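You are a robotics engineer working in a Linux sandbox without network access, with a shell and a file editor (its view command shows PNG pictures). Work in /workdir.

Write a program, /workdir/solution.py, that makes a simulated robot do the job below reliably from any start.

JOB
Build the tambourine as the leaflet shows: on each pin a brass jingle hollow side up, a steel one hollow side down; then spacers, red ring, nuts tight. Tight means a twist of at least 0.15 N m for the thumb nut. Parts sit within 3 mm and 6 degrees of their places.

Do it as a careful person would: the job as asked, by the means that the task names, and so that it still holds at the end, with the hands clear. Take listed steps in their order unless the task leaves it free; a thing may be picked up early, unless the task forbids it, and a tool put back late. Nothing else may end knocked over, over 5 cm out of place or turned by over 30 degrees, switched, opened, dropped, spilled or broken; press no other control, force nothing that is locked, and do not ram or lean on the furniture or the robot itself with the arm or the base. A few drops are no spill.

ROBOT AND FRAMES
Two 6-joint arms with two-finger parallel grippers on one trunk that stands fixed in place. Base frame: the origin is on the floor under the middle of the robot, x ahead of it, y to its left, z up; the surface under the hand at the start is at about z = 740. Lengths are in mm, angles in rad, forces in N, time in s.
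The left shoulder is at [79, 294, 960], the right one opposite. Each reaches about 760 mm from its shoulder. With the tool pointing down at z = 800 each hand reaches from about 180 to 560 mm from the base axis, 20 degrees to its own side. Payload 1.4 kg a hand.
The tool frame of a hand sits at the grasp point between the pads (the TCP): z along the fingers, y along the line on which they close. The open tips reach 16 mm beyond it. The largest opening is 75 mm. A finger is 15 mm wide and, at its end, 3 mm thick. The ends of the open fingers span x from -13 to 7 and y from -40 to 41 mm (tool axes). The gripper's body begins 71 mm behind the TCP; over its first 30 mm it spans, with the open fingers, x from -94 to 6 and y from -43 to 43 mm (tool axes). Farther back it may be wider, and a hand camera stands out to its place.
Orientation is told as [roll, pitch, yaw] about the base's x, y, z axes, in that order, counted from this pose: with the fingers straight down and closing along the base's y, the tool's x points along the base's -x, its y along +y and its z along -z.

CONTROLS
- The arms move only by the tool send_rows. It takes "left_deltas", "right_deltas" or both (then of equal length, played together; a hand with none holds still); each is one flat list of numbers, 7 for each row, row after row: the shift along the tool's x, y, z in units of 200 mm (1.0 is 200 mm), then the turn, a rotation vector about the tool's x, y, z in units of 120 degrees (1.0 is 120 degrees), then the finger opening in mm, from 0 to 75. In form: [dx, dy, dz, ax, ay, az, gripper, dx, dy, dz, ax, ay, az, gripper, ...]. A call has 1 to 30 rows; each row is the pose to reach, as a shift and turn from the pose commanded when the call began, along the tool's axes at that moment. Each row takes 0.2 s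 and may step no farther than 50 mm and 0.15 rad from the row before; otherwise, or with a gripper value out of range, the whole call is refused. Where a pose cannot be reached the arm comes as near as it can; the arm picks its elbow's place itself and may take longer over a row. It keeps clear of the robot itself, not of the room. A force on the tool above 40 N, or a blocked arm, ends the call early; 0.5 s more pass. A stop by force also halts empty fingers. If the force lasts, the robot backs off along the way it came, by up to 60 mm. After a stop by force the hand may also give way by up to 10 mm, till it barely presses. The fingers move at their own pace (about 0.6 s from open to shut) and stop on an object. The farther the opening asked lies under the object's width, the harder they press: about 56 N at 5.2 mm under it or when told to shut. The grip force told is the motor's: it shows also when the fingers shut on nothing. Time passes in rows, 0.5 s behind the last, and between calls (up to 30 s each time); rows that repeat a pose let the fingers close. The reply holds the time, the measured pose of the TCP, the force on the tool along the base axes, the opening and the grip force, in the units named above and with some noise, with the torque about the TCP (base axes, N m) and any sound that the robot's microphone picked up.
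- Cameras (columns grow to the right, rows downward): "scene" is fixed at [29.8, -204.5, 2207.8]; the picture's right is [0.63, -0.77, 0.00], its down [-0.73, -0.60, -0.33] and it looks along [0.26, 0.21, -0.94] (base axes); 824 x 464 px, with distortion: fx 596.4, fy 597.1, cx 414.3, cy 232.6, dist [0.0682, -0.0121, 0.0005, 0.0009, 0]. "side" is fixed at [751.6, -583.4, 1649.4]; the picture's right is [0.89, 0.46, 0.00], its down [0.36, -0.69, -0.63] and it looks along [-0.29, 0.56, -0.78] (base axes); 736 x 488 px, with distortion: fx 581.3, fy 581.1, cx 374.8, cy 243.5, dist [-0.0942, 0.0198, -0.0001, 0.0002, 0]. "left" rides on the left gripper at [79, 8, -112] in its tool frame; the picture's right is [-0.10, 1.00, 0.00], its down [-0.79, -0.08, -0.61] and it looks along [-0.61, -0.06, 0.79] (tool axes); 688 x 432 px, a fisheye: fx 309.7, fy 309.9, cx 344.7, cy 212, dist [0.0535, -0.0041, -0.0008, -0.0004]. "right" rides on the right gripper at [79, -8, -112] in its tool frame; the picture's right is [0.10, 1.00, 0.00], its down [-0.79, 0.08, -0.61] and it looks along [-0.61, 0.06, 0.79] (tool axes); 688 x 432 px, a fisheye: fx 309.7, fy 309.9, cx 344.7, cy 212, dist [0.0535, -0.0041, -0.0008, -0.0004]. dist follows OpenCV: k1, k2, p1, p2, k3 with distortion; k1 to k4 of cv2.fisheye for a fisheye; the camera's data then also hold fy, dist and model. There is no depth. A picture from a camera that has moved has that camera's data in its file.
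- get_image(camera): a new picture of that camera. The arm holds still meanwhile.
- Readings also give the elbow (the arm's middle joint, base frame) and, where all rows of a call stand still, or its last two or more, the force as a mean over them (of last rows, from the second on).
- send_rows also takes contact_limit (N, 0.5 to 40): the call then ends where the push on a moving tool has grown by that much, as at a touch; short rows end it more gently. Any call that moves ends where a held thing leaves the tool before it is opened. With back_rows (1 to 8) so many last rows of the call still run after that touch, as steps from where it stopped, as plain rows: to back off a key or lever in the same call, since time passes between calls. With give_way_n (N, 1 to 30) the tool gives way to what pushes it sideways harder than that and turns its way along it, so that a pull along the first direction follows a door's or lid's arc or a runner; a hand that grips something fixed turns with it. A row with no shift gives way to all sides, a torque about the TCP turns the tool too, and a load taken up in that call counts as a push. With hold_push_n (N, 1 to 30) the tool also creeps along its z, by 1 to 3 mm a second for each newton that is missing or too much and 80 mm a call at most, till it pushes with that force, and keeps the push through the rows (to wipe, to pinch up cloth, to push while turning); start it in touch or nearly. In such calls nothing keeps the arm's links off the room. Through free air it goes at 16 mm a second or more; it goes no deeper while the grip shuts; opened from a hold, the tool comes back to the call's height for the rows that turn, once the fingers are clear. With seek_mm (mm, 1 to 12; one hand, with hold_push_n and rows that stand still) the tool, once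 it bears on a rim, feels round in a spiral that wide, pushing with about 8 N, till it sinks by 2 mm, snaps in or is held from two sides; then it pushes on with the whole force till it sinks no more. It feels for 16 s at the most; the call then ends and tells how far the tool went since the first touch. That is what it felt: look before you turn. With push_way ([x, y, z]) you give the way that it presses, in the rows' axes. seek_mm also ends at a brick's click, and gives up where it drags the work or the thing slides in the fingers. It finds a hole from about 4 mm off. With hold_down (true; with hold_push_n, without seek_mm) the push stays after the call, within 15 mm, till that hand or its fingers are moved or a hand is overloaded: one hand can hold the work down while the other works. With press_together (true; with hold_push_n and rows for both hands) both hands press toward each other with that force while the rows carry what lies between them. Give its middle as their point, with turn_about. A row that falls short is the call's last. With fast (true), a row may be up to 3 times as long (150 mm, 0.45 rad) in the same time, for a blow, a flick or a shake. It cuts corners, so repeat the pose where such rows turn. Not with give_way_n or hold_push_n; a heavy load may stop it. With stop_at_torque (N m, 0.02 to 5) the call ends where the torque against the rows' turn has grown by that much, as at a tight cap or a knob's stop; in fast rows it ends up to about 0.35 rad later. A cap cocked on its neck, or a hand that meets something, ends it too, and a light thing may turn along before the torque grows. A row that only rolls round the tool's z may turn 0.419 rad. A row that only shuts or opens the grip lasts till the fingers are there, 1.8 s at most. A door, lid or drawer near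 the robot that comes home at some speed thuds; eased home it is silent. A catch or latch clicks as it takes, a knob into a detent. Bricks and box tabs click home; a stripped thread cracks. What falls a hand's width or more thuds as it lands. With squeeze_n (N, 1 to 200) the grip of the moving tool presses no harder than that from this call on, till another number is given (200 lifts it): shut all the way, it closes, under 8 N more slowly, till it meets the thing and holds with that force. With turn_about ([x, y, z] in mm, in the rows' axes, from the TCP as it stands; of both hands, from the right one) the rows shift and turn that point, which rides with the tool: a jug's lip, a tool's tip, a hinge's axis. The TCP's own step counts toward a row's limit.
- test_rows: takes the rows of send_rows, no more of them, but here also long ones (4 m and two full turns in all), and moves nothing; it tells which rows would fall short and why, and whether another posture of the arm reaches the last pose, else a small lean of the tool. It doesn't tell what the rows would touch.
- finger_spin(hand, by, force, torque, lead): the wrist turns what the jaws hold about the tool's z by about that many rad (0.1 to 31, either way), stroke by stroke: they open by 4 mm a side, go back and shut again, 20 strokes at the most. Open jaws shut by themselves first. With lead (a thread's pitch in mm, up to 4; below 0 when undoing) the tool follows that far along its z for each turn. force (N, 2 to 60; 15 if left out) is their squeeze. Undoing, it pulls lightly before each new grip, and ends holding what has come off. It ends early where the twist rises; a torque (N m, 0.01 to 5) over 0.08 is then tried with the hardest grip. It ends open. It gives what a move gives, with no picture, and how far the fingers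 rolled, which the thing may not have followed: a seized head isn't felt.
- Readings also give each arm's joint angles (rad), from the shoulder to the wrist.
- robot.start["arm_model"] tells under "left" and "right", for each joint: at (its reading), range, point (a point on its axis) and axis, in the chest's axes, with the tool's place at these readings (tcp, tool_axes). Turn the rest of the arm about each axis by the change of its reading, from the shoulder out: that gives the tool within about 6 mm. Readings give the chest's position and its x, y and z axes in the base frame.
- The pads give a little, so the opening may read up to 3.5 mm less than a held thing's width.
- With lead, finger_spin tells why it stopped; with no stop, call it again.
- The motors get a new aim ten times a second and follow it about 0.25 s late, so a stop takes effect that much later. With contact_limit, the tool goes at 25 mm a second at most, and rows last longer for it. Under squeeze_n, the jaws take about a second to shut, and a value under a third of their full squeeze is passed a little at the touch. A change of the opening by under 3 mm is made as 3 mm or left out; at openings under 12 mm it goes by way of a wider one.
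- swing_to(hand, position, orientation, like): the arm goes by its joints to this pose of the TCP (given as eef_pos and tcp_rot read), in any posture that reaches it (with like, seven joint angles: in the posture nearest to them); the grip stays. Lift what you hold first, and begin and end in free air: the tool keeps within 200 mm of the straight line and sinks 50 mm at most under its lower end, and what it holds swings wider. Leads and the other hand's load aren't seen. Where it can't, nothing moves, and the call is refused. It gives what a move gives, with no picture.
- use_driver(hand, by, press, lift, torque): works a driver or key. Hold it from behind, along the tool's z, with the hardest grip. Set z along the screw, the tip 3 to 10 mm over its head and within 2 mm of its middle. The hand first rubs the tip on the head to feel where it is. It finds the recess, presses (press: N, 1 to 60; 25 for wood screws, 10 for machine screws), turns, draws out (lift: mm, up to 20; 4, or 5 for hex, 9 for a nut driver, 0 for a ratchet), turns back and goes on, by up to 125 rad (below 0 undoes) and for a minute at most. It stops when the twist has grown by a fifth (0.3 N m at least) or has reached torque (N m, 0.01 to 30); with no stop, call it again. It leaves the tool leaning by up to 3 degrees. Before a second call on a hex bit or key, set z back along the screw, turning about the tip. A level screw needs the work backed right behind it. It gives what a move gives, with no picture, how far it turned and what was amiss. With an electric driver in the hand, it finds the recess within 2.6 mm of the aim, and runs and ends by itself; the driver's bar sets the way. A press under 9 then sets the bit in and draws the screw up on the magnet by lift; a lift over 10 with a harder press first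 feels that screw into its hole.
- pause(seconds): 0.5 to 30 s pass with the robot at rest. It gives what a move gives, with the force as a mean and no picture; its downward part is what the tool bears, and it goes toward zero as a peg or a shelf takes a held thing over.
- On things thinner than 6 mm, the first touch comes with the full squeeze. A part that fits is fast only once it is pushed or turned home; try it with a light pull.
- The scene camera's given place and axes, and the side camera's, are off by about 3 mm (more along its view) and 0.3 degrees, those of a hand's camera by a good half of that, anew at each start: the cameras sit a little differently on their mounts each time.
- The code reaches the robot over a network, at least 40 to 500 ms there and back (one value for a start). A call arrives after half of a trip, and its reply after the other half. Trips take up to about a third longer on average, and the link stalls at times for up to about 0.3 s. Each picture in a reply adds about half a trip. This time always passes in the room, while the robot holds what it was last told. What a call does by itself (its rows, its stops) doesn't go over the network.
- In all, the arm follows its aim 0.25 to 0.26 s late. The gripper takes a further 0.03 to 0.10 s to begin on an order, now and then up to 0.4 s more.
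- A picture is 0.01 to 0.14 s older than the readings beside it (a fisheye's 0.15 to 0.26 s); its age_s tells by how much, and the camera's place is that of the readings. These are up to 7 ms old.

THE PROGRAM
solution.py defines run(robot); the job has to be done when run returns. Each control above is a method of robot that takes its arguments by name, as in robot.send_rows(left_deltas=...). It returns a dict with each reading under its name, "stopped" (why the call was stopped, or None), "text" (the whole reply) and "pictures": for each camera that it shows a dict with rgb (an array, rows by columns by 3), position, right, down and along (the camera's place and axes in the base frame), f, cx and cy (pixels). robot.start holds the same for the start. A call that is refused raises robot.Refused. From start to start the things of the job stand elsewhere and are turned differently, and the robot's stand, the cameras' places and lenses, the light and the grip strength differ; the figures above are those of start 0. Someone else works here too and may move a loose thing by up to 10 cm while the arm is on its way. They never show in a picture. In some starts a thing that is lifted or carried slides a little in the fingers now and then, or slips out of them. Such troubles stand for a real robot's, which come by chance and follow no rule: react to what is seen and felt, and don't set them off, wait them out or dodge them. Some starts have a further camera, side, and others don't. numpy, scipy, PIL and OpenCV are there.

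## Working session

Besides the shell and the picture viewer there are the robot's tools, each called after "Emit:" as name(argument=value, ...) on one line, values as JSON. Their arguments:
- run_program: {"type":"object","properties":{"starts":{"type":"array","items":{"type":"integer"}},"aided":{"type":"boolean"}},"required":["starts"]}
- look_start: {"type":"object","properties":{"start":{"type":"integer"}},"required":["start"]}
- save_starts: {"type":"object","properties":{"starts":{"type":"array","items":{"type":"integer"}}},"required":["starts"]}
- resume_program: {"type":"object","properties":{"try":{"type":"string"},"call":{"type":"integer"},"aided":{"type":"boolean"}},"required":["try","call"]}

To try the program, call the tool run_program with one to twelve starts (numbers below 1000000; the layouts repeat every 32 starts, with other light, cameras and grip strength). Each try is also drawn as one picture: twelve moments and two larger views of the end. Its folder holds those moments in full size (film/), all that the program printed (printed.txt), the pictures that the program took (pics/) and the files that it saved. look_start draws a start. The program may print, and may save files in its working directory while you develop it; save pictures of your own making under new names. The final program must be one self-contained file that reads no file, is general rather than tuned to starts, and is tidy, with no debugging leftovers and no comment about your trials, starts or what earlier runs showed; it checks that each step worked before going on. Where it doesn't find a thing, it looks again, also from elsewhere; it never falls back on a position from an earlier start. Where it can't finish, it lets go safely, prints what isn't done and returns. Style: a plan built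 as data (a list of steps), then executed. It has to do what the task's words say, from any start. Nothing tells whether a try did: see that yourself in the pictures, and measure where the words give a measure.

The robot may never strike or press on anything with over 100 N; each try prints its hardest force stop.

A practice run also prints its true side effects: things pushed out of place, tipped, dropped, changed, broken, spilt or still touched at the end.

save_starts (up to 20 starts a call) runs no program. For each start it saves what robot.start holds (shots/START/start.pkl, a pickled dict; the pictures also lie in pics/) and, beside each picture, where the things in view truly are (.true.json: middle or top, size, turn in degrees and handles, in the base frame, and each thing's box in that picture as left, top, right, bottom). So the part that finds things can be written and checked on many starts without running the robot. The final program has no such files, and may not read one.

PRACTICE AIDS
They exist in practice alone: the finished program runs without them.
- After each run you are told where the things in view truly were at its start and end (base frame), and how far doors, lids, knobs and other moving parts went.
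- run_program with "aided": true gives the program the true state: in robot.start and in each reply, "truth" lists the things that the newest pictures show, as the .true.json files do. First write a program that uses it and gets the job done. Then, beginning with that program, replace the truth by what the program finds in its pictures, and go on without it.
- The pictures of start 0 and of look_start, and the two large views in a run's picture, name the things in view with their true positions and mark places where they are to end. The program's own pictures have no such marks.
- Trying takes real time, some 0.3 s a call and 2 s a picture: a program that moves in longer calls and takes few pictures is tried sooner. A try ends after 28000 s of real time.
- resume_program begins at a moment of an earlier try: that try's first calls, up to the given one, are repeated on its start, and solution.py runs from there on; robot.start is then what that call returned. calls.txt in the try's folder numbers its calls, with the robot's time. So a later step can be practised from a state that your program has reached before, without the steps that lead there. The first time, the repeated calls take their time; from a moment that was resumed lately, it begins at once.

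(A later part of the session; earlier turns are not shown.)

```bash
cd /workdir; cat src/50_bench.py
```

```text
# ------------------------------------------------------------------ knowing where everything lies

SURE = {"pin ring": 0.45, "red ring": 0.4, "brass jingle": 0.4, "steel jingle": 0.55, "spacer": 0.55, "nut": 0.62}
ROUGH = [0.06, 0.06, 0.06, 20, 20, 20]


def level(pose):
    """The pose of a ring laid flat on the table."""
    return Pose(at_height(pose.t, TABLE), turn(pose.yaw * UP))


def turned_like(pose, yaw, period):
    """The pose turned about its axis by whole periods to come nearest to this yaw."""
    pose.R = pose.R @ turn((yaw + wrap(pose.yaw - yaw, period) - pose.yaw) * UP)
    return pose


def support(pose, votes):
    """The weight of the votes (yaw, weight) that have a ring's studs or wide holes where this pose has them."""
    return sum(weight for yaw, weight in votes if abs(wrap(yaw - pose.yaw, 3 * POST_STEP)) < POST_STEP / 2)


def voted(pose, votes):
    return max((Pose(pose.t, pose.R @ turn(k * POST_STEP * UP)) for k in (0, 1, -1)),
               key=lambda trial: support(trial, votes))


def bare_mat(view):
    """Where on a grid over the top the picture shows bare mat from well above, and the grid's points."""
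    mat, free, points = plan_view(view, view.colours["mat"], np.array([400, 200]), TABLE + 2, 680, 4.0)
    return (mat * free > 0.4) & (norm(points - view.p, axis=2) < 1.8 * (view.p[2] - TABLE)), points


class Bench:
    """The two arms and what their cameras and the fixed ones know of the work top."""

    def __init__(self, robot):
        self.robot = robot
        self.left, self.right = self.arms = Arm(robot, "left"), Arm(robot, "right")
        self.cameras = [name for name in ("scene", "side") if name in robot.start["pictures"]]
        self.loose = {kind: [] for kind in LOOKS}
        self.mirages = {kind: [] for kind in LOOKS}  # where a thing seemed to lie, but a closer look found none
        self.astray = Counter()  # parts that have been taken from where they were kept, and are not placed yet
        self.lost_at = MIDDLE  # where the hand was when a part last went astray
        self.bosses = []  # those on the board from which the jingle has been taken
        self.views, self.landmarks = [], {}
        self.ring, self.ring_lost, self.capped = None, False, False
        self.fitted = [[] for _ in range(9)]

    def park(self, arm):
        side = np.sign(arm.shoulder[1])
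        place = np.array([210, 420 * side, 960])
        if norm(arm.pose()[0] - place) > 40:
            arm.travel(place, attitude(0.5 * side, 0), settle=0)

    def make_room_for(self, arm):
        self.park(self.left if arm is self.right else self.right)

    def note(self, view, centre=MIDDLE, reach=750.0, kinds=LOOKS):
        """Add the loose things that a picture shows to those known, but for kinds of which one may have fallen."""
        for kind in (kind for kind in kinds if not self.astray[kind]):
            for place, _ in spot(view, kind, centre, reach, SURE[kind]):
                built_in = self.ring and "ring" not in kind and abs(gap(place, self.ring.t) - BOLT_CIRCLE) < 18
                if not built_in:
                    self.forget(kind, place)
                    self.loose[kind].append(place)
        self.views = self.views[-5:] + [view]
        mat, points = bare_mat(view)
        self.left.wall = points[0, mat.sum(0) > 25, 1].max(initial=self.left.wall)

    def forget(self, kind, place):
        apart = 150 if "ring" in kind else 30
        self.loose[kind] = [known for known in self.loose[kind] if gap(known, place) > apart]

    def overview(self):
        """Look over the whole top with the fixed cameras, the arms out of their way."""
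        for arm in self.arms:
            self.park(arm)
        self.loose, self.views = {kind: self.loose[kind] if self.astray[kind] else [] for kind in LOOKS}, []
        for camera in self.cameras[::-1]:
            reply = self.robot.get_image(camera=camera)
            view = View(reply["pictures"][camera])
            for arm in self.arms:
                p, R, joints = arm.skeleton(arm.q)
                hand = p - 90 * R[:, 2]
                for a, b, size in ((*joints[1:3], 45), (*joints[2:4], 45), (joints[3], hand, 70),
                                   (hand, p, 55), (hand, hand - 70 * R[:, 0], 70), (hand, p + R @ arm.mount[0], 35)):
                    corners = size * np.array(list(itertools.product((1, -1), repeat=3)))
                    view.cover(view.free, np.vstack([a + corners, b + corners]), 1)
            self.note(view)
        say("overview", {k: np.round(v)[:, :2].tolist() for k, v in self.loose.items() if v})  # DEV

    def look_down(self, arm, place, height=930.0):
        """A picture of a place from high up, from as near as the hand can come."""
        way = place - arm.shoulder
        self.make_room_for(arm)
        for radius in np.arange(min(norm(way[:2]) + 10, 560), 150, -30):
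            for lean in (0, 0.2, 0.4):
                p, R = at_height(arm.shoulder + radius * ray(bearing(way)), height), attitude(bearing(way), lean)
                q = arm.joints_for(p, R, margin=0.08)
                if q is not None and arm.crowding(q, 75, []) < 3:
                    arm.travel(p, R)
                    return arm.look()
        raise Trouble(f"the {arm.side} hand cannot look at {np.round(place)}")

    def sweep(self, arm, enough):
        """Search the arm's side of the top with its own camera till enough is found."""
        side = np.sign(arm.shoulder[1])
        for x, y in ((300, 300), (330, 80), (310, 520), (520, 450), (560, 250), (500, 50)):
            if enough():
                return
            place = np.array([x, y * side, TABLE])
            self.note(self.look_down(arm, place), place, 260.0)

    def find(self, arm, kind):
        """The nearest loose thing of a kind; if none is known it is looked for."""
        def likely():
            return [place for place in self.loose[kind] if all(gap(place, one) > 25 for one in self.mirages[kind])]

        if not likely():
            self.overview()
            self.sweep(arm, likely)
        if not self.loose[kind]:
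            raise Trouble(f"no loose {kind} is to be seen")
        return min(likely() or self.loose[kind], key=lambda place: gap(place, arm.shoulder))

    def obstacles(self, around, skip=None, floor=TABLE):
        """Upright cylinders (x, y, radius, top) for what rises above the floor near a place, but the thing at `skip`."""
        def other(place, apart):
            return skip is None or gap(place, skip) > apart

        def wall(centre, top):
            return [(point, 12, top) for point in centre + BOLT_CIRCLE * ray(np.arange(28) * np.pi / 14)]

        found = [(place, radius, top) for place in self.bosses + self.loose["brass jingle"] + self.loose["steel jingle"]
                 for radius, top in ((38, BOARD), (18, BOSS), (2, PEG))]
        for kind, part in PARTS.items():
            found += [(place, part.radius, BOARD * ("jingle" in kind) + part.stored + part.half)
                      for place in self.loose[kind]]
        for place in self.loose["red ring"]:
            found += wall(place, RED_HEIGHT) if other(place, 30) else []
        if self.ring and other(self.ring.t, 5):
            found += wall(self.ring.t, RED_SEAT + RED_HEIGHT if self.capped else BLACK_HEIGHT)
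            for index, kinds in enumerate(self.fitted):
                post = self.ring.post(index, 0)
                found.append((post, 5, STUD_TOP if index in STUDS else PIN_TOP))
                found += [(post, PARTS[kind].radius, PARTS[kind].seat + PARTS[kind].half) for kind in kinds]
        return [(*place[:2], radius, TABLE + top) for place, radius, top in found
                if gap(place, around) < 200 and TABLE + top > floor + 1 and other(place, 12)]

    def room(self, ignore=()):
        """Grid points of the top and the width of bare mat round each; the discs in `ignore` count as bare."""
        bare = 0
        for view in self.views:
            mat, points = bare_mat(view)
            bare = bare | mat
        bare = cv2.medianBlur(bare.astype(np.uint8), 3)
        for x, y, radius, _ in self.obstacles(np.array([350, 150])) + self.obstacles(np.array([350, 400])):
            bare[np.hypot(points[..., 0] - x, points[..., 1] - y) < radius] = 0
        for place, radius in ignore:
            bare[norm(points[..., :2] - place[:2], axis=2) < radius] = 1
        return points, 4 * cv2.distanceTransform(bare, cv2.DIST_L2, 5)

    def ring_model(self):
        """Outline, colour test and marks by which the tambourine shows at this stage."""
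        bare = 23.0 if any(self.fitted[index] for index in PINS) else 14.0
        posts = [index for index in (STUDS if self.capped else range(9)) if "nut" not in self.fitted[index]]
        hidden = [(BOLT_CIRCLE * ray(index * POST_STEP) + (PARTS[kind].seat + PARTS[kind].half) * UP,
                   PARTS[kind].radius + 3) for index in range(9) for kind in self.fitted[index]]
        if self.capped:
            top = RED_SEAT + RED_HEIGHT
            return (ring_outline(RED_SEAT, top, RED_BEVEL, [disc for disc in hidden if disc[0][2] > top]), red_edge,
                    lambda view, pose: post_marks(view, pose, posts) + hole_marks(view, pose, PINS, top))
        return ring_outline(hidden=hidden), black_edge, lambda view, pose: post_marks(view, pose, posts, bare)

    def seated_marks(self, view, weight):
        """The middles of the topmost parts on the posts, as marks for the fit."""
        marks = []
        for index, kinds in enumerate(self.fitted):
            for kind in kinds[-1:]:
                seat = BOLT_CIRCLE * ray(index * POST_STEP) + PARTS[kind].seat * UP
                seen = see_part(view, kind, Pose(self.ring.place(seat)), [0.01, 0.01, 0.01, 3, 3, 0.5], (6, 4, 3, 2))
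                if seen.share > 0.6 and seen.count > 20:
                    marks.append(([seat] * 2, [view.pixels(seen.t)] * 2, np.eye(2), [weight] * 2))
        return marks

    @staticmethod
    def turn_to_pins(view, pose):
        return turn_to_holes(view, pose, RED_SEAT + RED_HEIGHT, PINS)

    def see_ring(self, view, covered=False):
        """The tambourine's pose in a hand's picture, or None unless it shows about where it was."""
        outline, test, marks = self.ring_model()
        fixed = [] if self.capped else self.seated_marks(view, 2.0 if covered else 1.2)
        spread = np.array([0.003, 0.003, 0.03, 5, 5, 3.5 if covered or self.capped else 2.2])
        start = adjust(view, *join(*fixed), self.ring, self.ring, spread, 1.5)[0] if len(fixed) > 1 else None
        if self.capped:
            start = self.turn_to_pins(view, fit(view, outline, test, self.ring, spread, (20, 12, 6, 3)))
        pose = fit(view, outline, test, start if self.capped else self.ring, spread,
                   (6 if start else 9, 5, 3, 2, 2), start, marks, fixed)
        found = len(marks(view, pose)) + len(fixed)
        say("    ring", round(pose.share, 2), pose.count, found, pose.t - self.ring.t, turn_of(pose.R @ self.ring.R.T) * 57.3)  # DEV
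        if pose.share + 0.03 * found < 0.58 or pose.count + 5 * len(fixed) < (20 if found else 45):
            return None
        self.ring = level(pose)
        return pose

    def lose_ring(self):
        self.ring_lost = True
        raise Trouble("the tambourine is not where it was")

    def sight(self, view, kind, near, spread):
        """A ring's pose in a hand's picture, wherever it lies near a place, and how sure its turn is."""
        built, nuts = kind == "pin ring", [index for index in STUDS if "nut" in self.fitted[index]]
        outline, test, marks = self.ring_model() if built else (RED_OUTLINE, red_edge, hole_marks)
        for place, _ in spot(view, "red ring" if built and self.capped else kind, near, 140.0, 0.12)[:2]:
            pose = fit(view, ring_outline() if built and not self.capped else outline, test, Pose(place), spread,
                       (22, 14, 8, 4, 3))
            if built and nuts:
                pose, sure = turn_to_nuts(view, pose, nuts, self.ring.yaw)
                pose = self.turn_to_pins(view, pose)
            elif built:
                pose, sure = turn_to_posts(view, pose, STUDS if self.capped else range(9),
                                           23.0 if any(self.fitted) else 14.0)
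                pose, sure = turned_like(pose, self.ring.yaw if self.ring else 0, 3 * POST_STEP), sure / 14
            else:
                pose, sure = turn_to_wide_holes(view, pose)
            pose = fit(view, outline, test, pose, spread, (3, 2, 2), extra=marks)
            say("  sight", kind, round(pose.share, 2), pose.count, round(sure, 1), pose.t, turn_of(pose.R)[:2] * 57.3, round(np.degrees(pose.yaw), 1))  # DEV
            if pose.share > 0.55 and pose.count > 45:
                return pose, sure
        return None, 0.0

    def viewpoints(self, arm, centre):
        """Varied poses from which the hand's camera sees much of a ring."""
        rim = centre + BOLT_CIRCLE * ray(np.arange(18) * np.pi / 9)
        facing, poses = bearing(centre - arm.shoulder), []
        for turned, lean, height in ((0, 0, 880), (1.1, 0, 825), (-1.1, 0, 825), (0, 0.55, 830), (0.6, 0.3, 860),
                                     (-0.6, 0.3, 860), (0, 0, 820)):
            options = []
            for back, more in itertools.product(range(-60, 300, 30), (0, 0.2, 0.4)):
                R = attitude(facing + turned, lean + more)
                p = at_height(centre - back * ray(facing) + 30 * ray(facing + turned), height)
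                q = arm.joints_for(p, R, margin=0.12)
                if q is not None and arm.crowding(q, 75, []) < 3:
                    options.append((arm.would_see(rim, p, R).sum() - gap(p, centre) / 40 - 5 * more, back, more, p, R))
            if options and max(options)[0] > 4:
                poses.append(max(options)[3:])
        return poses

    def sightings(self, arm, kind, place):
        """Look at a ring from one side after another; gives each picture, the pose in it, and how sure its turn is."""
        self.make_room_for(arm)
        for p, R in self.viewpoints(arm, place):
            if arm.joints_for(p, R) is not None:
                arm.approach(p, R, grip=75)
                view = arm.look()
                seen, sure = self.sight(view, kind, place, ROUGH)
                if sure > 0.6:
                    yield view, seen, sure

    def study(self, arm, count, spread):
        """Look at the pin ring from several sides, which gives both its pose and the arm's true geometry."""
        place = self.ring.t if self.ring else self.find(arm, "pin ring")
        name, pose, votes = len(self.landmarks), None, []
        for view, seen, sure in self.sightings(arm, "pin ring", place):
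            self.landmarks.setdefault(name, (Pose(place, level(seen).R), spread))
            votes.append((seen.yaw, sure))
            seen = turned_like(seen, self.landmarks[name][0].yaw, POST_STEP)
            arm.sightings.append(Sighting(name, view.q, view.p, view.R, seen))
            places, misfits = arm.calibrate(self.landmarks)
            pose = places[name]
            say("   misfits", misfits, pose.t - place)  # DEV
            if misfits.max() > 16 or gap(pose.t, place) > 10 + 3 * spread:
                del arm.sightings[-len(votes):]
                arm.calibrate(self.landmarks)
                votes = []
                break
            if len(votes) == count:
                break
        if len(votes) < 2:
            self.loose["pin ring"] = []
            raise Trouble("the pin ring is not where it was seen")
        say("studied", arm.side, pose.t, np.degrees(pose.yaw), arm.zero * 1000, arm.offset)  # DEV
        return voted(pose, votes)

    def locate(self, arm, kind, place):
        """A ring's pose from the hand's pictures, as many as it takes to be sure of its turn."""
        votes = []
        for _, seen, sure in self.sightings(arm, kind, place):
            votes.append((seen.yaw, sure))
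            pose = voted(level(seen), votes)
            if support(pose, votes) > 1.2 + 0.5 * sum(sure for _, sure in votes):
                break
        if not votes:
            self.loose[kind] = []
            raise Trouble(f"the {kind} is not where it was seen")
        return pose
```

```bash
cd /workdir; cat src/60_job.py
```

```text
# ------------------------------------------------------------------------------- handling small parts

TIPS = np.array([[7.0, 0.0, 16.0], [-5.0, 0.0, 16.0]])  # the corners of the fingertips
PAD = np.array([-1.0, 0.0, 10.0])  # about where the fingers hold things
LEANS = np.arange(0, 0.99, 0.06)
WIDE = 9, 7, 5, 3, 2, 2
PECKS = ((0, 0), (0, 0), (-2.2, 0), (2.2, 0), (-1.1, 1.9), (1.1, -1.9), (1.1, 1.9), (-1.1, -1.9), (0, 0), (-4.2, 0),
         (4.2, 0))
# How a small part lies: its pose, how far below its origin the fingertips are to reach, whether they meet the
# ground there, and whether it is still where it was kept.
Lying = namedtuple("Lying", "kind pose depth grounded kept")


def standing(kind, place):
    """A part as it is kept: a jingle on its board, anything else on the mat."""
    depth = PARTS[kind].stored
    return Lying(kind, Pose(at_height(place, TABLE + BOARD * ("jingle" in kind) + depth)), depth, True, True)


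def moved(lying, origin):
    return lying._replace(pose=Pose(origin, lying.pose.R))


def low_tip(R):
    """The lower corner of the fingertips."""
    return TIPS[(TIPS @ R[2]).argmin()]


def grip_point(up, depth):
    """The middle of the line on which the fingers meet a wall, their tips so deep below it; up: in the tool's axes."""
    x = np.linspace(-9, 7, 33)
    z = ((TIPS @ up).min() + depth - up[0] * x) / up[2]
    on = z < TIPS[0, 2]
    return np.array([x[on].mean(), 0, z[on].mean()])


def hand_at(lying, R):
    """The tool's place for taking a part."""
    return lying.pose.t - R @ grip_point(lying.pose.R[:, 2] @ R, lying.depth)


def jaws_for(kind):
    return 2 * PARTS[kind].radius + 20


def lean_of(R):
    return np.arccos(np.clip(abs(R[2, 2]), 0, 1))


def carried(frame, pose):
    """The base frame's pose of what has this pose in the frame (position, axes)."""
    return Pose(frame[0] + frame[1] @ pose.t, frame[1] @ pose.R, pose.share, pose.count)


def within(frame, pose):
    """A pose told in the frame (position, axes)."""
    return carried((-frame[1].T @ frame[0], frame[1].T), pose)


def see_lying(view, lying, slack, trust):
    """The pose of a part that lies about so, give or take the slack; trust: in the height that its size suggests."""
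    kind, (origin, axes) = lying.kind, (lying.pose.t, lying.pose.R)
    sight, best = (origin - view.p) / norm(origin - view.p), Pose(origin, axes)
    for deeper in (0, 1.5, -1.5):
        start = Pose(origin + deeper * slack * sight, axes)
        trial = see_part(view, kind, start, [0.01 if lying.grounded else 0.04] * 3 + [slack] * 3, WIDE)
        if trial.share > best.share + 0.05 and abs((trial.t - origin) @ sight) < 5 + slack:
            best = trial
        if best.share > 0.85:
            break
    if best.share < 0.6 and not lying.kept:
        eye = eye_marks(view, lying.pose, *EYES[kind], reach=7.0)
        if eye:
            best = adjust(view, *join(*eye), lying.pose, lying.pose, np.array([1e-4] * 3 + [7, 7, 0.01]), 3.0)[0]
            best.share = 0.6
    say("   lying", round(best.share, 2), best.count, best.t - origin)  # DEV
    best.t = on_sight_line(view, best.t, origin[2] + trust * (best.t[2] - origin[2]))
    return best


def see_in_hand(view, kind, held, midline_known):
    """The pose in the tool's frame of a part that was held so; it may have slid or turned between the fingers.

    One picture tells little of the part's distance, so it is free to shift one way only: across the line
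    of sight, or down where it has slid.
    """
    down, view, steel = -view.tool[1][2], view.told_in(view.tool), kind == "steel jingle"
    trust = 0.9 if steel else 0.4  # in the hole rather than the outline: steel mirrors what is near
    aside = 0.002 if steel and midline_known else 0.4

    def seen_from(start, way, spread, tilting):
        frame = np.zeros(3), turn([0, -np.arctan2(way[2], way[0]), 0])
        seen, start = view.told_in(frame), within(frame, start)
        pose = see_part(seen, kind, start, [tilting, tilting, 0.02, spread, aside, 0.05], (4, 3, 2, 2))
        eye = eye_marks(seen, pose, *EYES[kind])
        if eye:
            spread = np.array([1e-4, 1e-4, 1e-4, 3, 7 * aside, 0.01])
            centred = adjust(seen, *join(*eye), pose, pose, spread, 3.0)[0]
            if norm(centred.t - pose.t) < 2 * trust:
                pose.t, pose.share = pose.t + trust * (centred.t - pose.t), pose.share + 0.4
        return carried(frame, pose)

    across = np.cross([0, 1, 0], held.t - view.p)
    best = first = seen_from(held, across, 0.7, 0.002 if steel else 0.02)
    if first.share < 0.7:
        for slide, tilt in itertools.product((0, 2.5, -2.5, 5, -5, 8), (0, -0.15, 0.15, -0.35, 0.35)):
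            trial = seen_from(Pose(held.t + slide * down, turn([0, tilt, 0]) @ held.R), down, 1.5, 0.04)
            trial.share -= 0.3 * abs(tilt)
            best = trial if trial.share > max(best.share, first.share + 0.25) else best
    return best


class Handwork(Bench):
    """Taking, putting down and threading jingles, spacers and nuts."""

    def __init__(self, robot):
        super().__init__(robot)
        # How much farther from the camera than was reckoned the parts in each hand have been.
        self.depth_errors = {(arm.side, kind): [0.0] for arm in self.arms for kind in PARTS}
        self.depth_error = 0.0
        self.setbacks = 0  # since the part in the hand was taken

    def grasp_attitude(self, arm, lying, lean, opening):
        """The cost of the best attitude with this lean for taking or putting down a part, and that attitude."""
        origin = lying.pose.t
        around = self.obstacles(origin, origin, origin[2] - lying.depth)
        facing, options = bearing(origin - arm.shoulder), [(np.inf, 9, None)]
        for turned in np.arange(-1.8, 1.81, 0.2):
            R = lying.pose.R @ attitude(facing + turned, lean)
            p = hand_at(lying, R)
            q = arm.at_ease(p, R, 0.12)
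            if q is not None and q[2] > 1.0 - lean:  # a stretched elbow lands badly; leaning spares it
                crowding = arm.crowding(q, opening, around)
                if crowding < (12 if lying.kept else 25):
                    options.append((crowding + abs(turned) + arm.shuns(p, R), turned, R))
        return min(options)[::2]

    def post_attitude(self, arm, kind, index, lean, worst=8.0):
        """The best attitude with this lean for putting a part on a post, or None."""
        part = PARTS[kind]
        origin = self.ring.post(index, part.tip - part.mouth)
        rim = self.ring.t + BOLT_CIRCLE * ray(np.arange(36) * np.pi / 18) + BLACK_HEIGHT * UP
        worth = np.exp(-norm(rim - origin, axis=1) / 120)
        around = self.obstacles(origin, origin, origin[2] - part.stored - part.sink - 3)
        facing, options = bearing(origin - arm.shoulder), []
        for turned in np.arange(-1.8, 1.81, 0.15):
            R = attitude(facing + turned, lean)
            p = origin - R @ grip_point(R[2], part.stored)
            q = arm.at_ease(p - 7 * UP, R, 1.6 / worst)
            if q is not None:
                roll = norm(np.linalg.pinv(arm.rates(q, PAD)[:, FINE])[2, :2])
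                cost = (arm.crowding(q, 2 * part.radius + 10, around) + 60 * roll
                        - 0.5 * worth @ arm.would_see(rim, p + 20 * UP, R) - 3 * turned * (kind == "nut"))
                options += [(cost + 0.5 * arm.shuns(p, R), turned, R)] if roll < 0.05 and cost < worst else []
        return min(options)[2] if options else None

    def easiest_grasp(self, arm, lying, index=None):
        """The cost of the easiest attitude for taking a part, and that attitude; with an index, for that post."""
        best = np.inf, None
        for lean in LEANS if index is None else LEANS[:1 if lying.kind == "nut" else 11]:
            if 25 * lean > best[0]:
                break
            cost, R = self.grasp_attitude(arm, lying, lean, jaws_for(lying.kind))
            if cost + 25 * lean < best[0] and (
                    index is None or self.post_attitude(arm, lying.kind, index, lean) is not None):
                best = cost + 25 * lean, R
        return best

    def close_in(self, arm, lying, index):
        """Look at a kept part from just above it. Gives how it lies, and the attitude for taking it."""
        kind = lying.kind
        for _ in range(4):
            place, R = lying.pose.t, self.easiest_grasp(arm, lying, index)[1]
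            if R is None:
                raise Trouble(f"the {kind} at {np.round(place)} is out of reach")
            if not lying.kept:
                return lying, R
            arm.follow(arm.route(arm.upward(arm.reach(hand_at(lying, R), R), 35)[-1]), grip=75)
            view = arm.look()
            starts = [place] + [spotted for spotted, _ in spot(view, kind, place, 24.0, 0.15)[:1]]
            seen = max((see_lying(view, standing(kind, start), 7.0, 0.5) for start in starts),
                       key=lambda pose: pose.share)
            t = truth_of(view, kind, place)  # DEV
            say("  fetch", arm.side, kind, np.round(place[:2]), "lean", round(lean_of(R), 2), round(seen.share, 2), seen.count, seen.t - place, t and seen.t - t["centre"])  # DEV
            self.forget(kind, place)
            if seen.share > 0.45:
                self.loose[kind].append(at_height(seen.t, TABLE))
                return moved(lying, seen.t), R
            self.note(view, place, 130.0, [kind])
            near = [known for known in self.loose[kind] if gap(known, place) < (24 if "jingle" in kind else 130)]
            if not near:
                break
            lying = standing(kind, min(near, key=lambda known: gap(known, place)))
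        self.mirages[kind].append(place)
        raise Trouble(f"the {kind} is not where it was seen")

    def straddle(self, arm, lying, R):
        """Bring the open fingers down on both sides of a part, a little short of their depth. Gives how it lies."""
        misses = []
        for slack in (2.0, 2.3, 2.6, 2.9, 3.2, 3.5):
            goal = hand_at(lying, R) - 0.7 * sum(misses) / (len(misses) + 1)
            above = arm.pose(arm.arc(arm.reach(goal, R), 4))
            arm.approach(*above, grip=jaws_for(lying.kind))
            misses.append(arm.pose()[0] - above[0])
            seen = see_lying(arm.look(), lying, 4.0, 0.3 if lying.grounded else 0.6)
            if seen.share < 0.35:
                self.mirages[lying.kind].append(lying.pose.t)
                raise Trouble(f"the {lying.kind} does not show between the fingers")
            lying = lying._replace(pose=Pose(seen.t, lying.pose.R if lying.grounded else tilted(seen.R[:, 2])))
            goal = hand_at(lying, R)
            landing = arm.pose(arm.arc(arm.q, goal[2] - arm.pose()[0][2]))[0]
            say("  around", landing - goal)  # DEV
            if gap(landing, goal) < 1.2 * slack:
                return lying
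        raise Trouble(f"the fingers do not come to rest round the {lying.kind}")

    def touch_down(self, arm, lying):
        """Lower the fingertips to the ground, which tells how high the part lies. Gives its pose in the hand."""
        tip, ground = low_tip(arm.pose()[1]), lying.pose.t[2] - lying.depth
        arm.set_grip(2 * PARTS[lying.kind].radius + 6, 2)
        for beyond in (8, 14) if lying.grounded else (1,):
            arm.dip(tip, ground - beyond, relax=True, step=2.5)
            if arm.point(tip)[2] > ground - beyond + 3.5:
                break
        higher = arm.point(tip)[2] - ground
        say("  touch %.1f" % higher, arm.force)  # DEV
        if higher > 6:
            raise Trouble(f"the fingers are held up beside the {lying.kind}")
        view = arm.look()
        if not lying.grounded:
            return within(view.tool, see_lying(view, lying, 3.0, 0.6))
        felt = moved(lying, lying.pose.t + higher * UP)
        seen = see_lying(view, felt, 3.0, 1.0)
        arm.rises += [seen.t[2] - felt.pose.t[2]] * bool(seen.share > 0.75)
        seen.t = on_sight_line(view, seen.t, felt.pose.t[2] + 0.8 * sum(arm.rises) / (len(arm.rises) + 0.5))
        return within(view.tool, seen)

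    def fetch(self, arm, lying, index=None):
        """Pick up a part; with an index, in such a way that it can go on that post."""
        kind = lying.kind
        self.make_room_for(arm)
        lying, R = self.close_in(arm, lying, index)
        lying = self.straddle(arm, lying, R)
        held = self.touch_down(arm, lying)
        arm.set_grip(0, squeeze_n=40)
        say("  closed", arm.opening, held.t)  # DEV
        if abs(arm.opening - 2 * PARTS[kind].radius + 1) > 3:
            arm.set_grip(jaws_for(kind))
            raise Trouble(f"the fingers missed the {kind}")
        arm.held = kind, Pose([held.t[0], np.median(arm.midlines or [0]), held.t[2]], held.R)
        self.depth_error, self.setbacks = np.mean(self.depth_errors[arm.side, kind]), 0
        if lying.kept:
            self.forget(kind, lying.pose.t)
            self.bosses += [at_height(lying.pose.t, TABLE)] * ("jingle" in kind)
        self.astray[kind] = max(self.astray[kind] + lying.kept, 1)
        arm.rise(16, 6)

    def let_go(self, arm, by=12.0):
        """Open the fingers a little and draw the hand away upward."""
        arm.shift(np.zeros(6), hold=0)
        arm.set_grip(arm.opening + by, 4)
        arm.held = None
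        arm.rise(30, 10)

    def free_places(self, arm, keep_off):
        """Bare places where the hand may put down its part so that it is easy to take again, the best first."""
        (kind, held), (points, room) = arm.held, self.room()
        taker = arm if "jingle" in kind else self.left

        def beyond(centre, reach):
            return norm(points[..., :2] - centre[:2], axis=2) - reach

        faults = [55 - room, 300 - points[..., 0], np.abs(points[..., 1]) - 520, beyond(taker.shoulder, 440) / 4,
                  beyond(arm.shoulder, 440 + 240 * lean_of(held.R))] + [-beyond(centre, 165) for centre in keep_off]
        cost = beyond(arm.pose()[0], 0) + 20 * np.clip(faults, 0, None).sum(0)
        for _ in range(25):
            place = at_height(points[np.unravel_index(cost.argmin(), cost.shape)], TABLE)
            cost[norm(points[..., :2] - place[:2], axis=2) < 45] = np.inf
            yield place

    def put_down(self, arm, keep_off=()):
        """Stand the small part that the hand holds on the mat. Gives how it lies."""
        kind, held = arm.held
        part = PARTS[kind]
        depth = max(part.fallen, ((held.t - TIPS) @ held.R[:, 2]).max())
        for place in self.free_places(arm, keep_off):
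            R = self.grasp_attitude(arm, Lying(kind, Pose(place + depth * UP), depth, True, True), lean_of(held.R),
                                    2 * part.radius + 12)[1]
            if R is not None:
                break
        else:
            raise Trouble(f"there is no place to put the {kind} down")
        R = tilted(R @ held.R[:, 2]).T @ R
        self.make_room_for(arm)
        arm.approach(place + (depth + 5) * UP - R @ held.t, R)
        arm.dip(held.t, TABLE + depth - 4, step=2.5)
        place = at_height(arm.point(held.t), TABLE)
        self.let_go(arm)
        if "jingle" in kind:
            self.lost_at = place
            return Lying(kind, Pose(place + part.fallen * UP), part.fallen, True, False)
        self.astray[kind] -= 1
        self.loose[kind].append(place)
        return standing(kind, place)

    def nearest_arm(self, place):
        return min(self.arms, key=lambda arm: gap(arm.shoulder, place))

    def peeks(self, arm, place):
        """Pictures of a place from close by and from different sides."""
        self.make_room_for(arm)
        facing, views = bearing(place - arm.shoulder), []
        for turned in (0.8, 0, -0.8):
            for lean, share in itertools.product(LEANS, (1, 0.6, 0.3)):
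                R = attitude(facing + share * turned, lean)
                p = at_height(place, TABLE + 62 + 12 * self.capped) - R @ PAD
                q = arm.at_ease(p, R, 0.1, 8)
                if q is not None and arm.crowding(q, 75, self.obstacles(place)) < 5:
                    arm.approach(p, R, grip=75)
                    views.append(arm.look())
                    break
        return views

    def accounted(self, kind):
        """The places of the parts of a kind that are where they were kept or where they belong."""
        return self.loose[kind] + [self.ring.post(index, 0) for index in range(9) if kind in self.fitted[index]]

    def inspect(self, kind, place):
        """How a part lies that may have fallen near a place, or None if there is none."""
        views = self.peeks(self.nearest_arm(place), place)
        part = PARTS[kind]
        if not views:
            return None
        if "jingle" not in kind:
            seen = max((see_lying(view, standing(kind, start), 7.0, 0.5) for view in views
                        for start, _ in spot(view, kind, place, 40.0, 0.1)[:1]),
                       key=lambda pose: pose.share, default=Pose(place))
            return standing(kind, seen.t)._replace(kept=False) if seen.share > 0.7 else None
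        pose = fallen_jingle(views, kind, place, self.accounted(kind))
        say("  inspected", pose and (round(pose.share, 2), pose.t, pose.R[:, 2] * 100), truth_of(views[0], kind, place))  # DEV
        if pose is None:
            return None
        if pose.R[2, 2] < 0:
            raise Trouble(f"the {kind} lies upside down")
        if lean_of(pose.R) < 0.1 and pose.t[2] < TABLE + part.fallen + 6.5:
            return Lying(kind, Pose(at_height(pose.t, TABLE + part.fallen)), part.fallen, True, False)
        pose.t[2] = max(pose.t[2] - 3 * (kind == "steel jingle"), TABLE + part.fallen + part.radius * lean_of(pose.R) / 2)
        return Lying(kind, pose, min(pose.t[2] - TABLE, 9), False, False)

    def fallen_part(self, kind):
        """Search for a part that has fallen. Gives how it lies, or None."""
        self.overview()
        alike = {"spacer": ["spacer", "steel jingle"]}.get(kind, [kind])
        known = [(place, PARTS[other].radius + 6) for other in alike for place in self.accounted(other)]
        places = spot_fallen(self.views, kind, known + [(place, 25) for place in self.mirages[kind]])
        say("  fallen", [(np.round(place[:2]).tolist(), round(float(score), 2)) for place, score in places[:4]])  # DEV
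        for place, _ in sorted(places, key=lambda one: gap(one[0], self.lost_at) / 600 - one[1])[:3] + [(self.lost_at, 0)]:
            lying = self.inspect(kind, place)
            if lying:
                return lying
            self.mirages[kind].append(place)
        return None

    def ring_past(self, arm, view):
        """The tambourine's pose from a picture in which the held part hides some of it, or None."""
        part, held = PARTS[arm.held[0]], carried(view.tool, arm.held[1])
        view.cover(view.free, held.place(np.vstack([
            (part.radius + 1) * ray(np.arange(12) * np.pi / 6) + z * UP for z in (-part.half - 1, part.half + 2)])), 2)
        return self.see_ring(view)

    def measure(self, arm, index):
        """From one picture: the held part's mouth (tool frame), the post's tip, and the line of sight."""
        view = arm.look()
        kind, held = arm.held[0], see_in_hand(view, *arm.held, arm.midlines)
        say("    held", round(held.share, 2), held.count, held.t, turn_of(view.tool[1] @ held.R)[:2] * 57.3)  # DEV
        if held.share < 0.35:
            raise Trouble(f"the {kind} does not show between the fingers")
        arm.held = kind, held
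        arm.midlines += [held.t[1]] * bool(kind != "steel jingle" and held.share > 0.8)
        seen, ring = carried(view.tool, held), self.ring_past(arm, view) or self.lose_ring()
        mouth = seen.place(PARTS[kind].mouth * UP)
        sight = (mouth - view.p) / norm(mouth - view.p)
        a, b = truth_of(view, kind, mouth), truth_of(view, "pin ring", mouth)  # DEV
        record(arm=arm.side, kind=kind, index=index, call=CALLS[0], p=view.p, R=view.R, tool=view.tool, opening=arm.opening, seen=seen, ring=ring, fitted=[list(f) for f in self.fitted], a=a, b=b, capped=self.capped)  # DEV
        if a and b and gap(a["centre"], mouth) < 20:  # DEV
            e = (seen.t - ring.post(index, 0)) - (np.array(a["centre"]) - at_height(b["centre"], 740) - (self.ring.post(index, 0) - self.ring.t))  # DEV
            h = ray(bearing(sight))  # DEV
            say("    TRUTH", kind, np.array([e @ h, e @ np.cross(UP, h), e[2]]), round(np.degrees(np.arccos(-sight[2]))))  # DEV
        p, R = view.tool
        return R.T @ (mouth + self.depth_error * sight - p), ring.post(index, PARTS[kind].tip), sight

    def hover(self, arm, index):
        """Hold the part level over a post, so that the wrist alone can line it up. Gives what measure does."""
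        kind, held = arm.held
        part = PARTS[kind]
        attitudes = (self.post_attitude(arm, kind, index, max(lean_of(held.R) + more, 0), worst)
                     for worst in (8, 14) for more in (0, -0.04, 0.04, -0.08, 0.08))
        R = next((R for R in attitudes if R is not None), None)
        if R is None:
            raise Trouble(f"post {index} is out of reach")
        self.make_room_for(arm)
        mouth, tip = held.place(part.mouth * UP), self.ring.post(index, part.tip)
        for _ in range(4):
            touch = arm.reach(tip - R @ mouth, R)
            arm.approach(*arm.pose(arm.arc(touch, 22, mouth)), drop=15)
            mouth, tip, sight = self.measure(arm, index)
            axis = R @ arm.held[1].R[:, 2]
            say("   hover", (arm.swing_onto(mouth, tip) - arm.q)[FINE] * 1000, arm.point(mouth) - tip)  # DEV
            if axis[2] < np.cos(0.09):
                R = turn(np.cross(axis, UP)) @ R
            elif (np.abs(arm.swing_onto(mouth, tip) - arm.q)[4:] < [0.04, 0.18]).all():
                break
        return mouth, tip, sight

    def thread(self, arm, index):
        """Bring the held part's hole over the tip of a post and down onto it, feeling about if it bears on it."""
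        kind, part, sunk = arm.held[0], PARTS[arm.held[0]], False
        mouth, tip, sight = self.hover(arm, index)
        ahead = ray(bearing(sight))
        aside = np.cross(UP, ahead)
        for forth, across in PECKS:
            arm.line_up(mouth, tip + forth * ahead + across * aside)
            for push in (9, 13):
                arm.dip(mouth, tip[2] - push)
                e = arm.point(mouth) - tip  # DEV
                say("   dip", push, np.array([e @ ahead, e @ aside, e[2]]), arm.force)  # DEV
                if not 1.5 < tip[2] - arm.point(mouth)[2] < part.sink + 0.8:
                    break
            view = arm.look()
            expected = carried(view.tool, arm.held[1])
            seen = see_part(view, kind, expected, [0.02, 0.02, 0.01, 0.7, 0.7, 0.7], (3, 2, 2))
            offset = arm.point(mouth) - tip
            say("   contact", np.array([offset @ ahead, offset @ aside, offset[2]]), round(seen.share, 2), seen.count, seen.t - expected.t, "depth %.1f" % self.depth_error)  # DEV
            if kind == "nut" and offset[2] < -7.5:
                self.lose_ring()
            if offset[2] < -part.sink and norm(offset[:2]) < 7:
                if sunk or (seen.share > 0.25 and norm(seen.t - expected.t) < 1.8):
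                    self.depth_errors[arm.side, kind].append(self.depth_error)
                    return
                sunk = True
            elif -part.sink < offset[2] < 7:
                self.depth_error += 0.9 * offset[2]
            arm.dip(mouth, tip[2] + 14, relax=True)
            before = arm.held[1].t
            mouth, tip, sight = self.measure(arm, index)
            sunk &= norm(arm.held[1].t - before) < 1.5
            if arm.pose()[1][2] @ arm.held[1].R[:, 2] < np.cos(0.14):
                mouth, tip, sight = self.hover(arm, index)
        raise Trouble(f"the {kind} does not go onto post {index}")

    def shows_on(self, view, kind, index):
        """Whether a picture from a hand shows the part on the post."""
        seat = Pose((self.see_ring(view) or self.ring).post(index, NUT_STARTED if kind == "nut" else PARTS[kind].seat))
        seen = see_part(view, kind, seat, [0.05, 0.05, 0.01, 3, 3, 1.5], WIDE)
        t = truth_of(view, kind, seat.t)  # DEV
        say("  seated", kind, index, round(seen.share, 2), seen.count, seen.t - seat.t, "brass %.2f" % coverage(view, "brass", seat, 8, 19), t and (t["centre"], t["tilt"], t["foot_top_z"]))  # DEV
        if kind == "steel jingle":
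            return coverage(view, "brass", seat, 8, 19) < 0.06
        return seen.share > 0.4 and norm(seen.t - seat.t) < 6

    def fell_into_place(self, kind, index):
        """Whether a part that has gone astray is on its post after all."""
        if not self.astray[kind] or any(arm.held for arm in self.arms):
            return False
        post = self.ring.post(index, 0)
        views = self.peeks(self.nearest_arm(post), post)
        return 2 * sum(self.shows_on(view, kind, index) for view in views) > len(views)

    def next_part(self, arm, kind):
        """How the kept part of a kind lies that is nearest to an arm."""
        place = self.find(arm, kind)
        if all(gap(place, one) > 25 for one in self.mirages[kind]):
            return standing(kind, place)
        self.forget(kind, place)
        lying = self.inspect(kind, place)
        if lying is None:
            raise Trouble(f"no {kind} is to be found")
        return lying

    def take_for(self, kind, index):
        """Pick up a part for a post, a fallen one first. One that lies too awkwardly is put somewhere better first."""
        arms = (self.right, self.left) if "jingle" in kind else (self.left,)
        lying = self.fallen_part(kind) if self.astray[kind] else None
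        for _ in range(3):
            parts = [lying or self.next_part(arm, kind) for arm in arms]
            costs = [self.easiest_grasp(arm, one, index)[0] + 4 * (arm is self.left) for arm, one in zip(arms, parts)]
            if min(costs) < np.inf:
                arm = arms[np.argmin(costs)]
                self.fetch(arm, parts[np.argmin(costs)], index)
                return arm
            arm = min(self.arms, key=lambda arm: self.easiest_grasp(arm, parts[0])[0])
            self.fetch(arm, parts[0])
            lying = self.put_down(arm, [self.ring.t])
        raise Trouble(f"no {kind} can be taken so that it goes on post {index}")

    def note_fitted(self, kind, index):
        self.fitted[index].append(kind)
        self.astray[kind] -= 1

    def slip_on(self, kind, index):
        """Put a jingle or a spacer on a post."""
        if not self.fell_into_place(kind, index):
            arm = self.right if self.right.held else self.left if self.left.held else self.take_for(kind, index)
            self.thread(arm, index)
            if kind == "spacer":
                p, R = arm.pose()
                arm.move(p - 12 * UP, R, 4, settle=1)
            self.let_go(arm)
            arm.rise(10, settle=3)
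            if not self.shows_on(arm.look(), kind, index):
                raise Trouble(f"the {kind} is not on post {index}")
        self.note_fitted(kind, index)
```

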